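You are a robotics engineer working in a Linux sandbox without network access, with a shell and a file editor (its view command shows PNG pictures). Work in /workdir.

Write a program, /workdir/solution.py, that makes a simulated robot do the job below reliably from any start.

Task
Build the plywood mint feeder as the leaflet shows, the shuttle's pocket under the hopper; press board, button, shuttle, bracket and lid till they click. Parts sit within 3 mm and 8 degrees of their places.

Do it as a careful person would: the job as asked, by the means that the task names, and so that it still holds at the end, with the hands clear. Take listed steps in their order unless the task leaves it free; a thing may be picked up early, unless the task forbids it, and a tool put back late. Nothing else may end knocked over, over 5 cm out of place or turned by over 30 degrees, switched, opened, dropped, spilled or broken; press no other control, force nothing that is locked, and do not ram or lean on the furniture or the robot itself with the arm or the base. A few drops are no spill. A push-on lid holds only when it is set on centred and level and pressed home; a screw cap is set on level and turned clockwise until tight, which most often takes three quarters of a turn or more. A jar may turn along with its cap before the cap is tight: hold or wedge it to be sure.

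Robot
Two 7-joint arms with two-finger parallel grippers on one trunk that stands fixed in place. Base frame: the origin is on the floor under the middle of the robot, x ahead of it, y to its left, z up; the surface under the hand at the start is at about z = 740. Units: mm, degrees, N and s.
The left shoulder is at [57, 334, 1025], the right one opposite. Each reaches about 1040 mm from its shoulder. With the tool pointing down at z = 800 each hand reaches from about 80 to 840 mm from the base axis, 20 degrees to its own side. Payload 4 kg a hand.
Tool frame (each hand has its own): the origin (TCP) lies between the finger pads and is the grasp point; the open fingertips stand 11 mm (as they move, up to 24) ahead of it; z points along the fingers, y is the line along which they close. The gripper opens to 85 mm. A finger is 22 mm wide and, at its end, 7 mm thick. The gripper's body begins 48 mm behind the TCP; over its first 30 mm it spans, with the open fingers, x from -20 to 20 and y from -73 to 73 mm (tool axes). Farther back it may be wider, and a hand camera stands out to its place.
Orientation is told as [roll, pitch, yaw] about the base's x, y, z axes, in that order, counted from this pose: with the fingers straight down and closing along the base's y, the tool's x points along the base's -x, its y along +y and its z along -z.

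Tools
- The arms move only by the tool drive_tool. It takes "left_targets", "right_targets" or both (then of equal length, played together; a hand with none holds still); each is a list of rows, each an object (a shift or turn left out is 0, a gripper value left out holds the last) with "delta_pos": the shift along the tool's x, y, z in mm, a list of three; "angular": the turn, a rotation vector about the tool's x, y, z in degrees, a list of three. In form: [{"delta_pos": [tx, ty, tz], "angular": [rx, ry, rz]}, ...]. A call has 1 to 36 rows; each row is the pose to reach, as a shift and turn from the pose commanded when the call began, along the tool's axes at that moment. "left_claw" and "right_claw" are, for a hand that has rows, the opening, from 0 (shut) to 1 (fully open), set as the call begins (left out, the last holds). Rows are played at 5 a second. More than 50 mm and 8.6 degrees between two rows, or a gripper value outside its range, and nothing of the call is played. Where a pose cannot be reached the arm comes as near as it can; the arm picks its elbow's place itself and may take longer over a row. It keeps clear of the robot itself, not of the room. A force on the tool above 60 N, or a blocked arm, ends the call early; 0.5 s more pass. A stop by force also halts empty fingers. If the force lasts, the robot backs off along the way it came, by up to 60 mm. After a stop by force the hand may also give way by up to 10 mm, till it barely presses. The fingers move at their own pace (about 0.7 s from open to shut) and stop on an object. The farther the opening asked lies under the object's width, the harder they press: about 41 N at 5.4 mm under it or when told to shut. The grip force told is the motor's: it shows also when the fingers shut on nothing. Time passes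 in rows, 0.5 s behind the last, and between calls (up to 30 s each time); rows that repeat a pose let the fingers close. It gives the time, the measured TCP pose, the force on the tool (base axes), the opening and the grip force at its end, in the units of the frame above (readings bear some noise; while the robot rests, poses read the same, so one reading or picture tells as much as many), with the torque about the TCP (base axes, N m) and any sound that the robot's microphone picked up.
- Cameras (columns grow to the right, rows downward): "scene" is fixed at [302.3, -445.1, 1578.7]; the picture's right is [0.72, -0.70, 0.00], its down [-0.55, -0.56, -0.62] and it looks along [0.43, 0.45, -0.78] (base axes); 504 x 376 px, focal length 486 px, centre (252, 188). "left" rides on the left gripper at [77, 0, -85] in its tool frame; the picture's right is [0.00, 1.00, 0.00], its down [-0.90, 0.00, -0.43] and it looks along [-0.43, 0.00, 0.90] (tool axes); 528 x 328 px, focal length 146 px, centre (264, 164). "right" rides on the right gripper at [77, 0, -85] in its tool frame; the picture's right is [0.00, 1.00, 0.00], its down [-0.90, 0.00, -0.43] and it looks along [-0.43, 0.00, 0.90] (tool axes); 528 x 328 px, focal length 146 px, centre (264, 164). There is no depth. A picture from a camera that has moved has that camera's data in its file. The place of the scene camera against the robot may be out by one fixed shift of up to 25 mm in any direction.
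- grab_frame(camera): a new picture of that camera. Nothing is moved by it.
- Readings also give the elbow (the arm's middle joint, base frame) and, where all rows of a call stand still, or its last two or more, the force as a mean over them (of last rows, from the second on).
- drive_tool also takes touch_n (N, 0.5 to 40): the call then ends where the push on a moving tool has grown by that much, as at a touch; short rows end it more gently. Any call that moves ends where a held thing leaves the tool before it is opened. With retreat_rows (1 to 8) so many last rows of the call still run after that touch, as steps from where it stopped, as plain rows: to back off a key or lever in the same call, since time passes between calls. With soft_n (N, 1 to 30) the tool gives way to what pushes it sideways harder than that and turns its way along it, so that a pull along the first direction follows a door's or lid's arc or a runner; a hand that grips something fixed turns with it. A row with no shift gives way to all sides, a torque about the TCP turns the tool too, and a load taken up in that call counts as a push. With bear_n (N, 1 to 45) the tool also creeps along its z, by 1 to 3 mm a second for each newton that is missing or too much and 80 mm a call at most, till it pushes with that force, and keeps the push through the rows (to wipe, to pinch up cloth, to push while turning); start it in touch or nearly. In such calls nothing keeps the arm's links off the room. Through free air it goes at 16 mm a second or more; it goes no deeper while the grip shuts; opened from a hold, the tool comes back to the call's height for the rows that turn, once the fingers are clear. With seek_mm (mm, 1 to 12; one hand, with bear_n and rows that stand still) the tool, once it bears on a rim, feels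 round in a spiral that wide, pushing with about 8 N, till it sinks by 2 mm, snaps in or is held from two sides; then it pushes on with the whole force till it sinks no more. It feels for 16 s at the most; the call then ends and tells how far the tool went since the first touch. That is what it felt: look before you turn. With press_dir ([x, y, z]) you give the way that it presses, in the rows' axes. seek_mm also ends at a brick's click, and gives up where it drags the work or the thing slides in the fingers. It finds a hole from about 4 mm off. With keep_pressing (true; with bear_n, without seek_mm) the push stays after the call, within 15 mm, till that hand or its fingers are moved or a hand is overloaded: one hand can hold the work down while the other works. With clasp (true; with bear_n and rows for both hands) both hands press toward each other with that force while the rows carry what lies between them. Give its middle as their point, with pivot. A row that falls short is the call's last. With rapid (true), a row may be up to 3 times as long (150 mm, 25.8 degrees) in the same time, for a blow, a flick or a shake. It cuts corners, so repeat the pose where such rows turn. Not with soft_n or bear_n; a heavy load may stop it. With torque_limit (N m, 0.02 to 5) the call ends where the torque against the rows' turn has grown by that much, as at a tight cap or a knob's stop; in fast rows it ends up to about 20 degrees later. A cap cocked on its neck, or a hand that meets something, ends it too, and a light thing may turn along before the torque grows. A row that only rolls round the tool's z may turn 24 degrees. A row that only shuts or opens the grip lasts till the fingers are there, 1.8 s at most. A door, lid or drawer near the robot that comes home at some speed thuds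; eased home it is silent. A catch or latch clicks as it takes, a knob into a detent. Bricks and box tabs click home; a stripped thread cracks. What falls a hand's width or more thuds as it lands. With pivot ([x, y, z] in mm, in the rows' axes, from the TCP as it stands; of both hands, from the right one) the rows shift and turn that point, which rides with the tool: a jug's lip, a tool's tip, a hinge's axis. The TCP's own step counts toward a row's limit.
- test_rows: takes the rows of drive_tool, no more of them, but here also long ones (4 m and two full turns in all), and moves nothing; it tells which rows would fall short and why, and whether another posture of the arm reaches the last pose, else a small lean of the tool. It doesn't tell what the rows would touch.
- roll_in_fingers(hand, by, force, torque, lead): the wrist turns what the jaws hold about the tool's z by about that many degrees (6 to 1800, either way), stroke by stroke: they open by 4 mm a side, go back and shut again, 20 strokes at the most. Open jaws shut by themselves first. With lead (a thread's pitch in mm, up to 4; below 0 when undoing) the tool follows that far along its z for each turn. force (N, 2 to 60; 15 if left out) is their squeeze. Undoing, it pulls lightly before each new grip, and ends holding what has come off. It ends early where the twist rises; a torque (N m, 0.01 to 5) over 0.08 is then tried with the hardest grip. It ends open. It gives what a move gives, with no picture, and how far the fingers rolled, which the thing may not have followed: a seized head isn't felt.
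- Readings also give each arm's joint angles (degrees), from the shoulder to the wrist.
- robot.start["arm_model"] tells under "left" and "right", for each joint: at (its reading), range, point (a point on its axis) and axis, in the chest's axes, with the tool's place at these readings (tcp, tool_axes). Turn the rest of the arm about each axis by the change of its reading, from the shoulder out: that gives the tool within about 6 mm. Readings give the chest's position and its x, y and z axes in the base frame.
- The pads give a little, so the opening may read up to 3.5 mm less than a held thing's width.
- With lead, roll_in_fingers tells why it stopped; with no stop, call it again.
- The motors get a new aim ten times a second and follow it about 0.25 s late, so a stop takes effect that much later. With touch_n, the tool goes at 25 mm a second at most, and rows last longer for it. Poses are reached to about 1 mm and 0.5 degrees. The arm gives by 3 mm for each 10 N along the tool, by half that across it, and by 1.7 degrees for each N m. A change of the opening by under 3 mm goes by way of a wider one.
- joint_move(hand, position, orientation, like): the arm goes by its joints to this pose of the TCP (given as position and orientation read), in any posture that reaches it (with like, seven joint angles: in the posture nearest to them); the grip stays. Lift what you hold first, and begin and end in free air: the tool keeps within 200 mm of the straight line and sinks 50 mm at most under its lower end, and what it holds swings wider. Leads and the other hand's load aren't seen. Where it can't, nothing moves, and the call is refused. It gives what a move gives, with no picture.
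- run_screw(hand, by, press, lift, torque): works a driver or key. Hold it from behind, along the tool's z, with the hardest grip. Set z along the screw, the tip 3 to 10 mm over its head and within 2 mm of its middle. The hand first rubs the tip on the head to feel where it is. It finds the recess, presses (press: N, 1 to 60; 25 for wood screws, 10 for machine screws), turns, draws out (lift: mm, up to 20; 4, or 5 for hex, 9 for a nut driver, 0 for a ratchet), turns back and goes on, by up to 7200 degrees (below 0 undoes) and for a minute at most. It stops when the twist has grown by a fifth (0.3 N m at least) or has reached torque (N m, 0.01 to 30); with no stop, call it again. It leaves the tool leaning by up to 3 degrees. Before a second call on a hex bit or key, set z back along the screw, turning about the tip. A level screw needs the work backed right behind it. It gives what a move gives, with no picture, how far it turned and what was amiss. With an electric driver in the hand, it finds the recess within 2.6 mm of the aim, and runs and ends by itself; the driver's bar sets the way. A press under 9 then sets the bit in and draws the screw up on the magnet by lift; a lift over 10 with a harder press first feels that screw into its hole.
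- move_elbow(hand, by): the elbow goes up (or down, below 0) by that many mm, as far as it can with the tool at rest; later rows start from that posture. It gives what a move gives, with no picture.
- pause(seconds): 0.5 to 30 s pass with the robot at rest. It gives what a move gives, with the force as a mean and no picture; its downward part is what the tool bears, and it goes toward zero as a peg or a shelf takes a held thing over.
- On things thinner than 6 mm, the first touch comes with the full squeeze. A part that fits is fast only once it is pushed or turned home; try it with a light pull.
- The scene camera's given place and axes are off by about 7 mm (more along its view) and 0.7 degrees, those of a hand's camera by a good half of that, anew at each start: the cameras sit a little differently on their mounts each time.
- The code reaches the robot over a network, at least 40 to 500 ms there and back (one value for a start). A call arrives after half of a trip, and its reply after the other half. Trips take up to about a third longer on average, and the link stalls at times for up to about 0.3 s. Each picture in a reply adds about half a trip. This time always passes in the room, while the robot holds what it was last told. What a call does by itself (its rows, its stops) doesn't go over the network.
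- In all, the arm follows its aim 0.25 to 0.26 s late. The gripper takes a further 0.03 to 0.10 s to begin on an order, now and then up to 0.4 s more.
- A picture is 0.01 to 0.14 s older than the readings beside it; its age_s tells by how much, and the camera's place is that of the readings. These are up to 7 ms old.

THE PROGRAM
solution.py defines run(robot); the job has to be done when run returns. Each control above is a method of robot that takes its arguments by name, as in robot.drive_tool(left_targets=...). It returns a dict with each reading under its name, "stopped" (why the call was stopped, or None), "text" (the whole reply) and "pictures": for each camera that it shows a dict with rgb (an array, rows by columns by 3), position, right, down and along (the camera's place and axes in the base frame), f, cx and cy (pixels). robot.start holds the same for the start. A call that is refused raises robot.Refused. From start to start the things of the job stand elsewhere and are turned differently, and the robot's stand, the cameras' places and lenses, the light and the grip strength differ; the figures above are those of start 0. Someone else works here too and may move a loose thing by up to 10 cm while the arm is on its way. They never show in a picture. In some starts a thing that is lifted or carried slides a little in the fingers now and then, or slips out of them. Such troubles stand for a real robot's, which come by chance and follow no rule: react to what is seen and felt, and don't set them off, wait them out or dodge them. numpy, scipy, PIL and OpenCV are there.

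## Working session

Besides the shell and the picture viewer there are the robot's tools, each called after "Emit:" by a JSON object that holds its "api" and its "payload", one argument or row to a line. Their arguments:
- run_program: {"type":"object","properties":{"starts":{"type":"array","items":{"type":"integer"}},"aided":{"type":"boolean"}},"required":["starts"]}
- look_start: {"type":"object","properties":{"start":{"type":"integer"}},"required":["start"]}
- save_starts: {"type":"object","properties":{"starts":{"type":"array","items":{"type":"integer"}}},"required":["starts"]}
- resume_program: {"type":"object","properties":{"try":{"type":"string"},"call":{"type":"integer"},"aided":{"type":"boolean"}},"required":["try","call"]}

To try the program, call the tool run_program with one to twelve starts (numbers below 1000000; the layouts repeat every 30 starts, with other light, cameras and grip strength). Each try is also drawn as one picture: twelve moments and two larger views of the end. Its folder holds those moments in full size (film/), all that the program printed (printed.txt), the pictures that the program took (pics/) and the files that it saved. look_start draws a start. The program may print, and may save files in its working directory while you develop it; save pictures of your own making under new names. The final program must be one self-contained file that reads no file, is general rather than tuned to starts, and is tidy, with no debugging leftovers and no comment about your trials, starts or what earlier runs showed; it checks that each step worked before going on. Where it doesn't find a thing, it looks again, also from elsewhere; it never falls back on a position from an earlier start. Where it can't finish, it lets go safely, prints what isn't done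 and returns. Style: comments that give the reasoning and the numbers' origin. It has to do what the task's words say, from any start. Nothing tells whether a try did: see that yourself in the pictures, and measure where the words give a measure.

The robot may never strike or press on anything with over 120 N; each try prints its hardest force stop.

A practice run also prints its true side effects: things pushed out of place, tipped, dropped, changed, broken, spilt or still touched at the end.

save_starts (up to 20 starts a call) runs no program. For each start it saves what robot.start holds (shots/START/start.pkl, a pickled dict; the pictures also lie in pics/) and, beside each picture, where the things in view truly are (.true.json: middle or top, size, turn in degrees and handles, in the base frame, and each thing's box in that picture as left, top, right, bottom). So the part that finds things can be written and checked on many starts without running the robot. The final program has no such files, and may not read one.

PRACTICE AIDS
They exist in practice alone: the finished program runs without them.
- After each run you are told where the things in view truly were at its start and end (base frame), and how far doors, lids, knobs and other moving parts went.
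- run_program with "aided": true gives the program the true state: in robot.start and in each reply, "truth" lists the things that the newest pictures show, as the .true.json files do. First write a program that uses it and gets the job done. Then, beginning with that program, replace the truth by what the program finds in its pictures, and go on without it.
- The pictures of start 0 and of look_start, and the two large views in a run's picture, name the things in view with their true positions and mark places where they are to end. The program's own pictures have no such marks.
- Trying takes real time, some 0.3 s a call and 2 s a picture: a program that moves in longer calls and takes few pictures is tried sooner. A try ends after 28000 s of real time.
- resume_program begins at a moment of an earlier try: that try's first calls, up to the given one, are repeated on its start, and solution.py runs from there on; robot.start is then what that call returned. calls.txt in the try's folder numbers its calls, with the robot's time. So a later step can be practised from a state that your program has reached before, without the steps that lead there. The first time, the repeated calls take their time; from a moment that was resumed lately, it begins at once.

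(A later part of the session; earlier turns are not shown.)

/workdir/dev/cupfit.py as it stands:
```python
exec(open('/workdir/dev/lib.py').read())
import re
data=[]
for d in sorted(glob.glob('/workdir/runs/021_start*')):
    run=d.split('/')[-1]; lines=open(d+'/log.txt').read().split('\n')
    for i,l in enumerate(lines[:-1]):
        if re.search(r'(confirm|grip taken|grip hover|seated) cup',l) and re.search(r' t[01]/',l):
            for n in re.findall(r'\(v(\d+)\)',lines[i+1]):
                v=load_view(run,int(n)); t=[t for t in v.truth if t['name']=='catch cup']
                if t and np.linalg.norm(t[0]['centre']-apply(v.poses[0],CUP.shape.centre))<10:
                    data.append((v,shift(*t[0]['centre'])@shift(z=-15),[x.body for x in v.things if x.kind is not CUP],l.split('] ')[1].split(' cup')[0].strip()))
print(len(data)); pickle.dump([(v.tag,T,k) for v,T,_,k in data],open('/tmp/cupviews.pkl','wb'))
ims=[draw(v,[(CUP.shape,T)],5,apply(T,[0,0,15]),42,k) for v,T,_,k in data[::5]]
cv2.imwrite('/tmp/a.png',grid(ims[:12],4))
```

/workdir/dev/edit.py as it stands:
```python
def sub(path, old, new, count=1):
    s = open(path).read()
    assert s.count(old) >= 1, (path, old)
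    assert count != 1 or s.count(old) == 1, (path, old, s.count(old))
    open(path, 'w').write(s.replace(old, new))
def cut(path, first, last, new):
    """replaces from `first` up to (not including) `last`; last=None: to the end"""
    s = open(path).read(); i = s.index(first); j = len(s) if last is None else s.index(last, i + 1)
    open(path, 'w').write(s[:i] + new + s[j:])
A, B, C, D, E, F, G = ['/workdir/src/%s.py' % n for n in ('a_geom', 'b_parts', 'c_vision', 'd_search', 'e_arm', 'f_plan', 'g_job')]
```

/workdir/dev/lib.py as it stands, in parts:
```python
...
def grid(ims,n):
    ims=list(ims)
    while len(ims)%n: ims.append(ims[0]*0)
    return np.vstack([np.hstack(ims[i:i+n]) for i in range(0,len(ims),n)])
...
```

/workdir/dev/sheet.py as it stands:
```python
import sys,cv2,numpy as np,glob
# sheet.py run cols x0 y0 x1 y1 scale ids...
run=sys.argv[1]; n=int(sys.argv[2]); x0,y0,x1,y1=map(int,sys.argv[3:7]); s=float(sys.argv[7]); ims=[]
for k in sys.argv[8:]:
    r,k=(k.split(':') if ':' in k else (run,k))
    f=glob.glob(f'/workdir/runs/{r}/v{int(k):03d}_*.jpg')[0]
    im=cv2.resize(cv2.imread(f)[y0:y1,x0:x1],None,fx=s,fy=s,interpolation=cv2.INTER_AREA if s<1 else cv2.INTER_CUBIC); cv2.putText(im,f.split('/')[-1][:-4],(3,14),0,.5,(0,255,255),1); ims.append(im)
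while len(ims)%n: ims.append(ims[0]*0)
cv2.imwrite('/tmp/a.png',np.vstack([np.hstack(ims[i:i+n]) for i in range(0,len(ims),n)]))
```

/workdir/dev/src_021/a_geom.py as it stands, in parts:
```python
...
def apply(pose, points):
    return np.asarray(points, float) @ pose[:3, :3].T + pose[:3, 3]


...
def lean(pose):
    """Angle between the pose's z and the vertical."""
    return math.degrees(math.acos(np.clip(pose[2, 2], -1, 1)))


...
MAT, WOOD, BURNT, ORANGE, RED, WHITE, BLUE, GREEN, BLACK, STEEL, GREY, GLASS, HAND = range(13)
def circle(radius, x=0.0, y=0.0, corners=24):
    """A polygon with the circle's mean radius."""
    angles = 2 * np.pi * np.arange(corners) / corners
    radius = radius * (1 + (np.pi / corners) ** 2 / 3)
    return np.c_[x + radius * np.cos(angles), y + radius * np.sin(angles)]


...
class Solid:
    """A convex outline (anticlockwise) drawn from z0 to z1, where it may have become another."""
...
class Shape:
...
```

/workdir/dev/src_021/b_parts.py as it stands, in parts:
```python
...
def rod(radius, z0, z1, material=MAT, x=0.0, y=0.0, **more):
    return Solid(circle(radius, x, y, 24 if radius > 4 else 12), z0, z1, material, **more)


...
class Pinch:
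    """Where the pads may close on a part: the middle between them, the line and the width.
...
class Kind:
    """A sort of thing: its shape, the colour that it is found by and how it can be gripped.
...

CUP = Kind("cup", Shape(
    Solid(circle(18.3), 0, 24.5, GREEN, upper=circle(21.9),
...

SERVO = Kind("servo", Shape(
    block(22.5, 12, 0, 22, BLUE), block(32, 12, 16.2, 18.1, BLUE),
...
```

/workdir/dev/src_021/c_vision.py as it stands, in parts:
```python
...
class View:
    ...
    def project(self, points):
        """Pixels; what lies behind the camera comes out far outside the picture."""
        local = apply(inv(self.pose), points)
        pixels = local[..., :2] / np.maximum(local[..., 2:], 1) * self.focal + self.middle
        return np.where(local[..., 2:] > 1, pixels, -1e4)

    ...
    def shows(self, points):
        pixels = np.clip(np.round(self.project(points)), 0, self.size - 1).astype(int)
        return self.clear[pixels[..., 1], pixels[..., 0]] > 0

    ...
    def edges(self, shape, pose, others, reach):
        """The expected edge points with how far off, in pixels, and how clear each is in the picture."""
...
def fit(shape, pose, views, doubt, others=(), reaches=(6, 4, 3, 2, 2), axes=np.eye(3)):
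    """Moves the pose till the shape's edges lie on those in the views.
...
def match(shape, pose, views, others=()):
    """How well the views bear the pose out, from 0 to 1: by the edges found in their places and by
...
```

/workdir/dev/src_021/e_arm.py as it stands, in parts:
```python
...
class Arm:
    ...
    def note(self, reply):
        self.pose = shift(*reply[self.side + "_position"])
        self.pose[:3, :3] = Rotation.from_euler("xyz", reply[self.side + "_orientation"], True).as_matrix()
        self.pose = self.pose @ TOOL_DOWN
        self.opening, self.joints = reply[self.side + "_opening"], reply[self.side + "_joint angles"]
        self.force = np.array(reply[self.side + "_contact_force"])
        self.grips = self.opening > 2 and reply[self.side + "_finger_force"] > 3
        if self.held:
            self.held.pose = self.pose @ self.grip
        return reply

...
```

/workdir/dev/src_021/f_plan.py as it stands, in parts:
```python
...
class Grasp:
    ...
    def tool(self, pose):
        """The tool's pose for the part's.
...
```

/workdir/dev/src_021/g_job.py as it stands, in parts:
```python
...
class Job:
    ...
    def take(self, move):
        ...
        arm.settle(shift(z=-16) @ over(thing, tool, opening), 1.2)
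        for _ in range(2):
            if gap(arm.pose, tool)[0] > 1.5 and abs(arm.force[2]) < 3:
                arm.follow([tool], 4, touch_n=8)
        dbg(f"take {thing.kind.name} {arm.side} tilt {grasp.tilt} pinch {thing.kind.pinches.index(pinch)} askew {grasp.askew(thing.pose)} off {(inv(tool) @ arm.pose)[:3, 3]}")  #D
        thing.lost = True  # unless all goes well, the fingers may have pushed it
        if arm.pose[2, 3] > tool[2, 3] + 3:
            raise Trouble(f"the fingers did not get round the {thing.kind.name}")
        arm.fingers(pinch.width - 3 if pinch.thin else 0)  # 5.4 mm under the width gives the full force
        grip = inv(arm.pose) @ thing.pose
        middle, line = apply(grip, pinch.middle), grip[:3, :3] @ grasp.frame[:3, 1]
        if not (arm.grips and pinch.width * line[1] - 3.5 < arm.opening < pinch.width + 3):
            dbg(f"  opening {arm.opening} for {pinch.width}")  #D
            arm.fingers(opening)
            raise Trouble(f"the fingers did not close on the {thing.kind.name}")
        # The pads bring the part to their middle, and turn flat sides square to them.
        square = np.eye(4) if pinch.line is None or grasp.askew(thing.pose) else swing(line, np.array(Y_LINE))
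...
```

View /tmp/a.png

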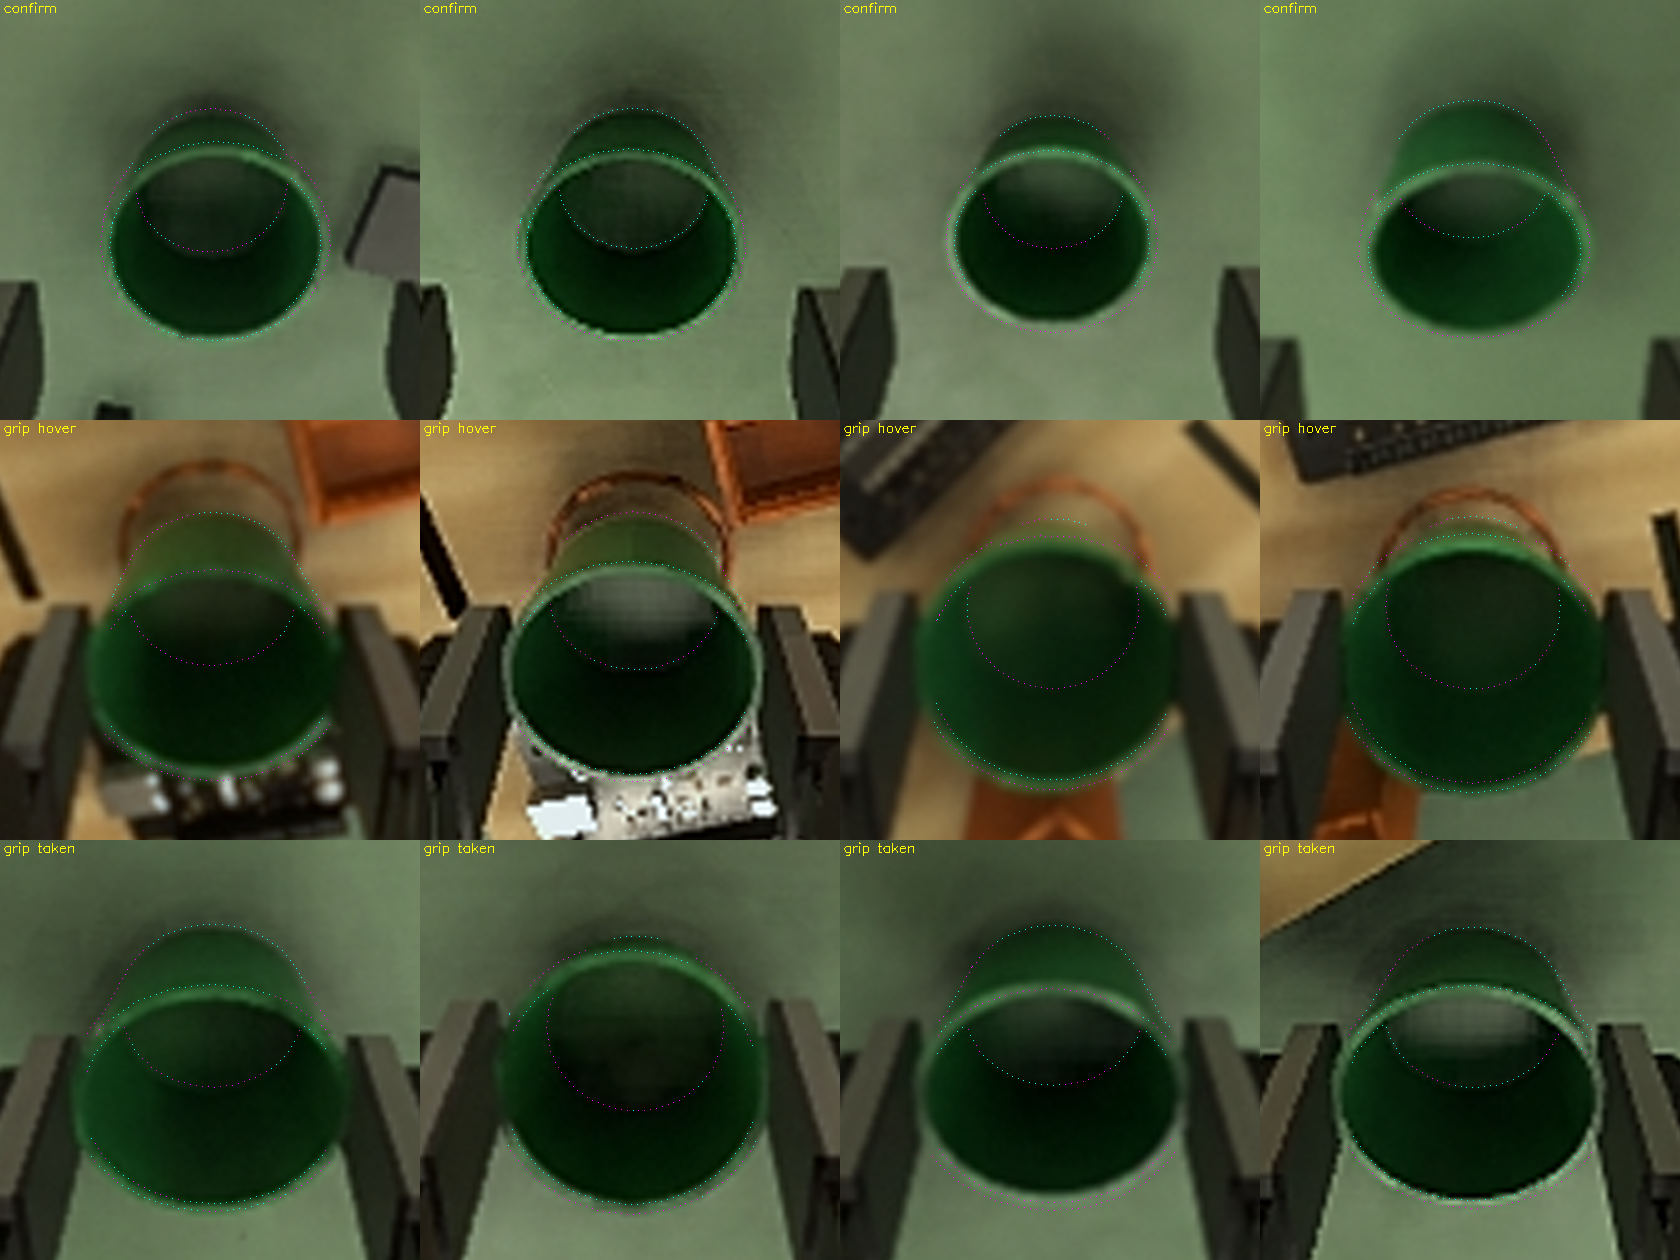

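```bash
cd /workdir && cat >> dev/cupfit.py <<'EOF'
def cup(r0=18.3,r1=21.9,zr=24.5,ro=22.5,ri=20.7,top=MAT,cone=True):
    if zr is None: return Shape(Solid(circle(r0),0,30,top,upper=circle(ro),side=GREEN,holes=[Solid(circle(1 if cone else 17.5),2,30,upper=circle(ri))]))
    return Shape(Solid(circle(r0),0,zr,GREEN,upper=circle(r1),holes=[Solid(circle(1 if cone else 17.5),2,zr,upper=circle(ri))]),rod(ro,zr,30,top,side=GREEN,holes=[rod(ri,zr,30)]))
def test(name,shape):
    out=collections.defaultdict(list)
    for v,T,others,k in data:
        flat=fit(shape,T,[v],(2,2,0,0,0,0),others,(4,3,2,2)); e,c=match(shape,flat,[v],others)
        free=fit(shape,T,[v],(2,2,2,4,4,0),others,(6,4,3,2,2)); e2,c2=match(shape,free,[v],others)
        R=v.tool[:3,:3]
        out[k].append([e*(.4+.6*c),e2*(.4+.6*c2),*((flat-T)[:3,3]@R)[:2],*((apply(free,[0,0,15])-apply(T,[0,0,15]))@R),lean(free)])
    print(name)
    for k,a in out.items(): a=np.array(a); print(f'   {k:11s}',a.mean(0),'sd',a.std(0)[2:7],flush=True)
for a in sys.argv[1:]: test(a,eval(a))
EOF
export OMP_NUM_THREADS=1; (python3 dev/cupfit.py "CUP.shape" "cup()" "cup(top=GREEN)" > /tmp/1.txt & python3 dev/cupfit.py "cup(zr=None,r0=18,ro=22.2)" "cup(zr=None,r0=17.6,ro=22,ri=20.5)" "cup(zr=None,r0=18,ro=22,ri=21)" > /tmp/2.txt; wait; cat /tmp/1.txt /tmp/2.txt)
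```

```text
59
CUP.shape
   confirm     [ 0.49  0.6   0.31  0.03 -3.09  0.15  6.05  1.22] sd [0.56 0.39 1.71 0.49 1.17]
   grip taken  [ 0.52  0.57  0.12 -0.24 -1.44 -0.2   2.5   0.88] sd [0.51 0.31 0.53 0.4  1.26]
   grip hover  [ 0.44  0.5  -0.04 -0.08 -1.19 -0.09  1.52  1.47] sd [0.61 0.46 0.66 0.47 1.49]
   seated      [ 0.48  0.47 -0.01 -0.08 -1.66 -0.01  3.84  2.55] sd [0.54 0.44 1.05 2.11 1.68]
cup()
   confirm     [ 0.77  0.79  0.04  0.02 -0.5   0.02  1.09  0.48] sd [0.58 0.39 0.54 0.42 0.87]
   grip taken  [ 0.7   0.72 -0.05 -0.23 -0.48 -0.21  0.63  0.45] sd [0.45 0.31 0.3  0.29 0.81]
   grip hover  [ 0.53  0.59 -0.14 -0.03 -0.87  0.12  0.68  1.41] sd [0.68 0.47 0.67 0.52 1.57]
   seated      [ 0.52  0.54 -0.27 -0.13 -1.46  0.23  1.68  1.92] sd [0.54 0.48 1.2  1.22 1.54]
cup(top=GREEN)
   confirm     [ 0.45  0.6   0.51  0.03 -2.66 -0.07  6.25  2.45] sd [0.55 0.4  1.3  0.64 1.33]
   grip taken  [ 0.53  0.59  0.22 -0.29 -1.57 -0.21  2.93  1.2 ] sd [0.55 0.3  0.57 0.36 1.15]
   grip hover  [ 0.47  0.54  0.04 -0.09 -1.36 -0.16  1.79  2.14] sd [0.7  0.46 0.69 0.54 1.58]
   seated      [ 0.46  0.51  0.22 -0.06 -1.19  0.01  3.23  3.27] sd [0.57 0.49 1.36 1.81 2.02]
59
cup(zr=None,r0=18,ro=22.2)
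   confirm     [ 0.75  0.77  0.2   0.02 -0.21  0.07  0.8   1.17] sd [0.64 0.4  0.52 0.39 0.88]
   grip taken  [ 0.68  0.7   0.08 -0.2   0.03 -0.18  0.15  0.54] sd [0.49 0.3  0.23 0.29 0.73]
   grip hover  [ 0.54  0.6  -0.07 -0.01 -0.36  0.12  0.22  1.07] sd [0.65 0.48 0.65 0.51 1.62]
   seated      [ 0.52  0.48 -0.27 -0.15  0.64 -0.06  0.3   9.67] sd [0.6  0.59 1.31 1.61 1.81]
cup(zr=None,r0=17.6,ro=22,ri=20.5)
   confirm     [ 0.76  0.77  0.26  0.03  0.59  0.06 -0.47  1.17] sd [0.63 0.39 0.54 0.39 0.87]
   grip taken  [ 0.66  0.7   0.22 -0.18  0.92 -0.18 -0.92  0.66] sd [0.5  0.29 0.24 0.27 0.71]
   grip hover  [ 0.53  0.6   0.12  0.01  0.48  0.14 -0.75  0.98] sd [0.66 0.46 0.68 0.52 1.6 ]
   seated      [ 0.52  0.47 -0.2  -0.13  1.25 -0.18 -0.52  9.14] sd [0.58 0.59 1.34 1.45 1.53]
cup(zr=None,r0=18,ro=22,ri=21)
   confirm     [ 0.68  0.77  0.33  0.04 -0.9   0.07  2.11  2.5 ] sd [0.73 0.41 0.55 0.41 0.89]
   grip taken  [ 0.64  0.68  0.4  -0.18 -0.42 -0.19  0.87  1.94] sd [0.63 0.29 0.2  0.3  0.65]
   grip hover  [ 0.51  0.58 -0.15 -0.08 -0.49 -0.04  0.73  2.18] sd [0.77 0.55 0.74 0.48 1.85]
   seated      [ 0.55  0.53 -0.07 -0.13  1.5  -0.39 -0.91  9.07] sd [0.66 0.56 1.5  1.51 1.89]
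```

```bash
cd /workdir; export OMP_NUM_THREADS=1; (python3 dev/cupfit.py "cup(r0=18,ro=22.3,ri=20.6)" "cup(r0=18,r1=21.4,ro=22.3,ri=20.6)" "cup(r0=17.8,r1=21.3,zr=27,ro=22.2,ri=20.6)" > /tmp/1.txt & python3 dev/cupfit.py "cup(r0=18,r1=22,zr=28.5,ro=22.2,ri=20.6)" "cup(r0=18,r1=21.9,ro=22,ri=20.5)" "cup(r0=18.3,r1=21.6,ro=22.2,ri=20.55)" > /tmp/2.txt; wait; cat /tmp/1.txt /tmp/2.txt)
```

```text
59
cup(r0=18,ro=22.3,ri=20.6)
   confirm     [0.78 0.79 0.14 0.02 0.01 0.02 0.34 0.47] sd [0.6  0.39 0.53 0.4  0.85]
   grip taken  [ 0.7   0.71  0.06 -0.22  0.07 -0.21  0.    0.42] sd [0.47 0.3  0.27 0.29 0.78]
   grip hover  [ 0.53  0.59 -0.05 -0.05 -0.36  0.13  0.09  1.39] sd [0.68 0.46 0.63 0.55 1.54]
   seated      [ 0.51  0.53 -0.22 -0.11 -0.96  0.36  0.86  1.93] sd [0.55 0.5  1.23 1.09 1.82]
cup(r0=18,r1=21.4,ro=22.3,ri=20.6)
   confirm     [0.78 0.79 0.14 0.02 0.03 0.02 0.33 0.48] sd [0.6  0.39 0.53 0.41 0.83]
   grip taken  [ 0.7   0.71  0.07 -0.2   0.15 -0.19 -0.07  0.5 ] sd [0.47 0.3  0.27 0.28 0.76]
   grip hover  [ 0.54  0.59 -0.05 -0.03 -0.37  0.12  0.1   1.34] sd [0.68 0.47 0.67 0.52 1.53]
   seated      [ 0.51  0.52 -0.21 -0.12 -0.8   0.34  0.81  2.27] sd [0.55 0.49 1.35 1.07 1.83]
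cup(r0=17.8,r1=21.3,zr=27,ro=22.2,ri=20.6)
   confirm     [0.79 0.79 0.21 0.03 0.27 0.07 0.11 0.76] sd [0.62 0.38 0.54 0.39 0.86]
   grip taken  [ 0.69  0.71  0.15 -0.18  0.56 -0.18 -0.47  0.64] sd [0.49 0.3  0.28 0.27 0.74]
   grip hover  [ 0.55  0.6   0.03 -0.02  0.1   0.1  -0.32  0.94] sd [0.67 0.44 0.62 0.52 1.52]
   seated      [ 0.49  0.5  -0.25 -0.14  0.01 -0.12 -0.5   4.54] sd [0.52 0.54 1.26 1.36 2.04]
59
cup(r0=18,r1=22,zr=28.5,ro=22.2,ri=20.6)
   confirm     [0.8  0.8  0.17 0.02 0.07 0.05 0.35 0.7 ] sd [0.62 0.38 0.52 0.4  0.9 ]
   grip taken  [ 0.71  0.73  0.11 -0.19  0.18 -0.18 -0.1   0.52] sd [0.53 0.31 0.3  0.29 0.77]
   grip hover  [ 0.55  0.6  -0.   -0.02 -0.17  0.13 -0.07  1.21] sd [0.7  0.47 0.65 0.52 1.59]
   seated      [ 0.52  0.52 -0.3  -0.14 -0.19  0.03 -0.18  4.29] sd [0.54 0.61 0.97 1.28 1.62]
cup(r0=18,r1=21.9,ro=22,ri=20.5)
   confirm     [ 0.78  0.8   0.19  0.02  0.21  0.03 -0.06  0.57] sd [0.61 0.38 0.54 0.39 0.91]
   grip taken  [ 0.67  0.7   0.14 -0.22  0.19 -0.21 -0.23  0.73] sd [0.48 0.31 0.28 0.29 0.79]
   grip hover  [ 0.5   0.58  0.03 -0.05 -0.45  0.12  0.04  1.94] sd [0.68 0.47 0.97 0.55 1.66]
   seated      [ 0.49  0.51 -0.29 -0.13  0.07 -0.11 -0.69  8.09] sd [0.61 0.64 1.48 1.38 1.9 ]
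cup(r0=18.3,r1=21.6,ro=22.2,ri=20.55)
   confirm     [ 0.77  0.79  0.12  0.02 -0.11  0.03  0.39  0.75] sd [0.59 0.39 0.5  0.4  0.88]
   grip taken  [ 0.69  0.71  0.06 -0.21 -0.18 -0.19  0.2   0.74] sd [0.48 0.33 0.34 0.3  0.84]
   grip hover  [ 0.51  0.59 -0.04 -0.04 -0.57  0.11  0.18  1.74] sd [0.7  0.49 0.66 0.51 1.58]
   seated      [ 0.51  0.52 -0.24 -0.12 -0.68  0.27  0.47  3.21] sd [0.58 0.55 1.62 1.53 2.17]
```

```bash
cd /workdir; cat > /tmp/t.py <<'EOF'
import sys; sys.argv=sys.argv[:1]
exec(open('/workdir/dev/cupfit.py').read())
sh=cup(r0=18,r1=21.9,ro=22,ri=20.5); ims=[]
for v,T,others,k in [d for d in data if d[3]=='seated'][:8]:
    free=fit(sh,T,[v],(2,2,2,4,4,0),others,(6,4,3,2,2))
    im=cv2.resize(np.clip(v.rgb[:,:,::-1],0,255).astype('u1'),None,fx=6,fy=6,interpolation=cv2.INTER_CUBIC).copy()
    P,a,off,cl=v.edges(sh,T,others,4)
    for p,n,o,c in zip(v.project(P),a,off,cl):
        cv2.circle(im,tuple(((p+.5)*6).astype(int)),1,(255,255,0),-1)
        if c>.3: cv2.line(im,tuple(((p+.5)*6).astype(int)),tuple(((p+n*o+.5)*6).astype(int)),(255,0,255),1)
    c=(v.project(apply(T,[0,0,15]))*6).astype(int); im=cv2.copyMakeBorder(im,200,200,200,200,0)[c[1]:c[1]+400,c[0]:c[0]+400].copy(); cv2.putText(im,f'{lean(free):.0f}',(5,20),0,.7,(0,255,255),2); ims.append(im)
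cv2.imwrite('/tmp/a.png',grid(ims,4))
EOF
OMP_NUM_THREADS=1 python3 /tmp/t.py
```

```text
59
```

View /tmp/a.png

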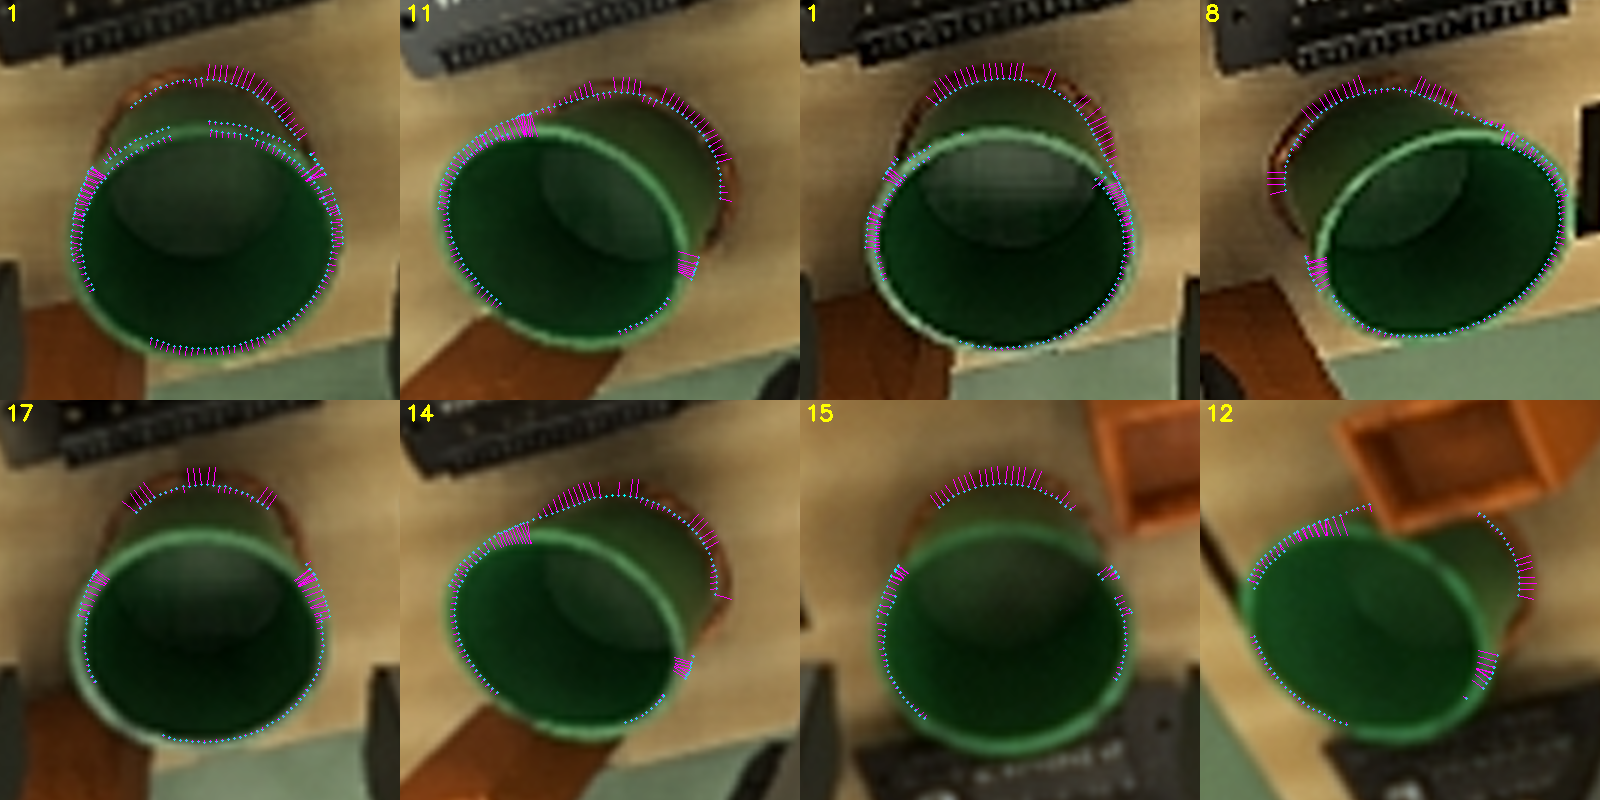

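```bash
cd /workdir; cat > /tmp/ed.py <<'EOF'
exec(open('/workdir/dev/edit.py').read())
cut(B,'CUP = Kind(','SERVO = Kind','''# The glossy rim is as pale as the mat, and the edge of the floor inside never shows.
CUP = Kind("cup", Shape(
    Solid(circle(18), 0, 24.5, GREEN, upper=circle(21.9),
          holes=[Solid(circle(1), 2, 24.5, upper=circle(20.6))]),
    rod(22.3, 24.5, 30, MAT, side=GREEN, holes=[rod(20.6, 24.5, 30)])),
    GREEN, 0, [Pinch((0, 0, 26), None, 44.7, 6, thin=True)])

''')
sub(G,'pinch.width - 3 if pinch.thin else 0)  # 5.4 mm under the width gives the full force','pinch.width - 4.5 if pinch.thin else 0)  # 5.4 mm under the width gives the full force')
sub(E,'_finger_force"] > 3','_finger_force"] > 2')
EOF
python3 /tmp/ed.py; grep -n -A1 "confirm tube" runs/021_start14/log.txt | cut -c1-100; grep "found tube" runs/021_start*/log.txt | cut -c1-60; python3 dev/sheet.py 021_start14 3 250 0 800 500 1 $(grep -A1 "confirm tube" runs/021_start14/log.txt | grep -o "^(v[0-9]*)" | tr -d '(v)' | sort -un | tail -n +2)
```

```text
110:(v52)(v53)[543/283] confirm tube [0.36] moved [4.7 0. ] False <T [-2.8 -3.1 -0.5] y0 t0/0>
111-(v54)[550/287] take tube right tilt 30 pinch 0 askew False off [-0.2 -0.5 -0.3]
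--
117:[562/297] confirm tube [0.36] moved [1.2 0. ] False <T [-1.9 -4.2 -0.5] y0 t0/0>
118:(v57)[570/299] confirm tube [0.88] moved [5.3 0. ] False <T [ 0.2  0.7 -0.5] y0 t0/0>
119-(v58)[575/302] take tube right tilt 0 pinch 0 askew False off [-0.2 -0.4  0.4]
runs/021_start11/log.txt:[82/39] found tube 1.00
runs/021_start12/log.txt:[88/40] found tube 0.97
runs/021_start13/log.txt:[80/40] found tube 0.85
runs/021_start14/log.txt:[88/40] found tube 0.71
runs/021_start15/log.txt:[71/39] found tube 0.89
runs/021_start16/log.txt:[75/39] found tube 0.83
runs/021_start17/log.txt:[73/39] found tube 0.95
runs/021_start18/log.txt:[71/39] found tube 0.85
runs/021_start6/log.txt:[107/41] found tube 0.97
runs/021_start7/log.txt:[70/39] found tube 0.89
runs/021_start8/log.txt:[76/39] found tube 0.88
runs/021_start9/log.txt:[86/40] found tube 0.95
```

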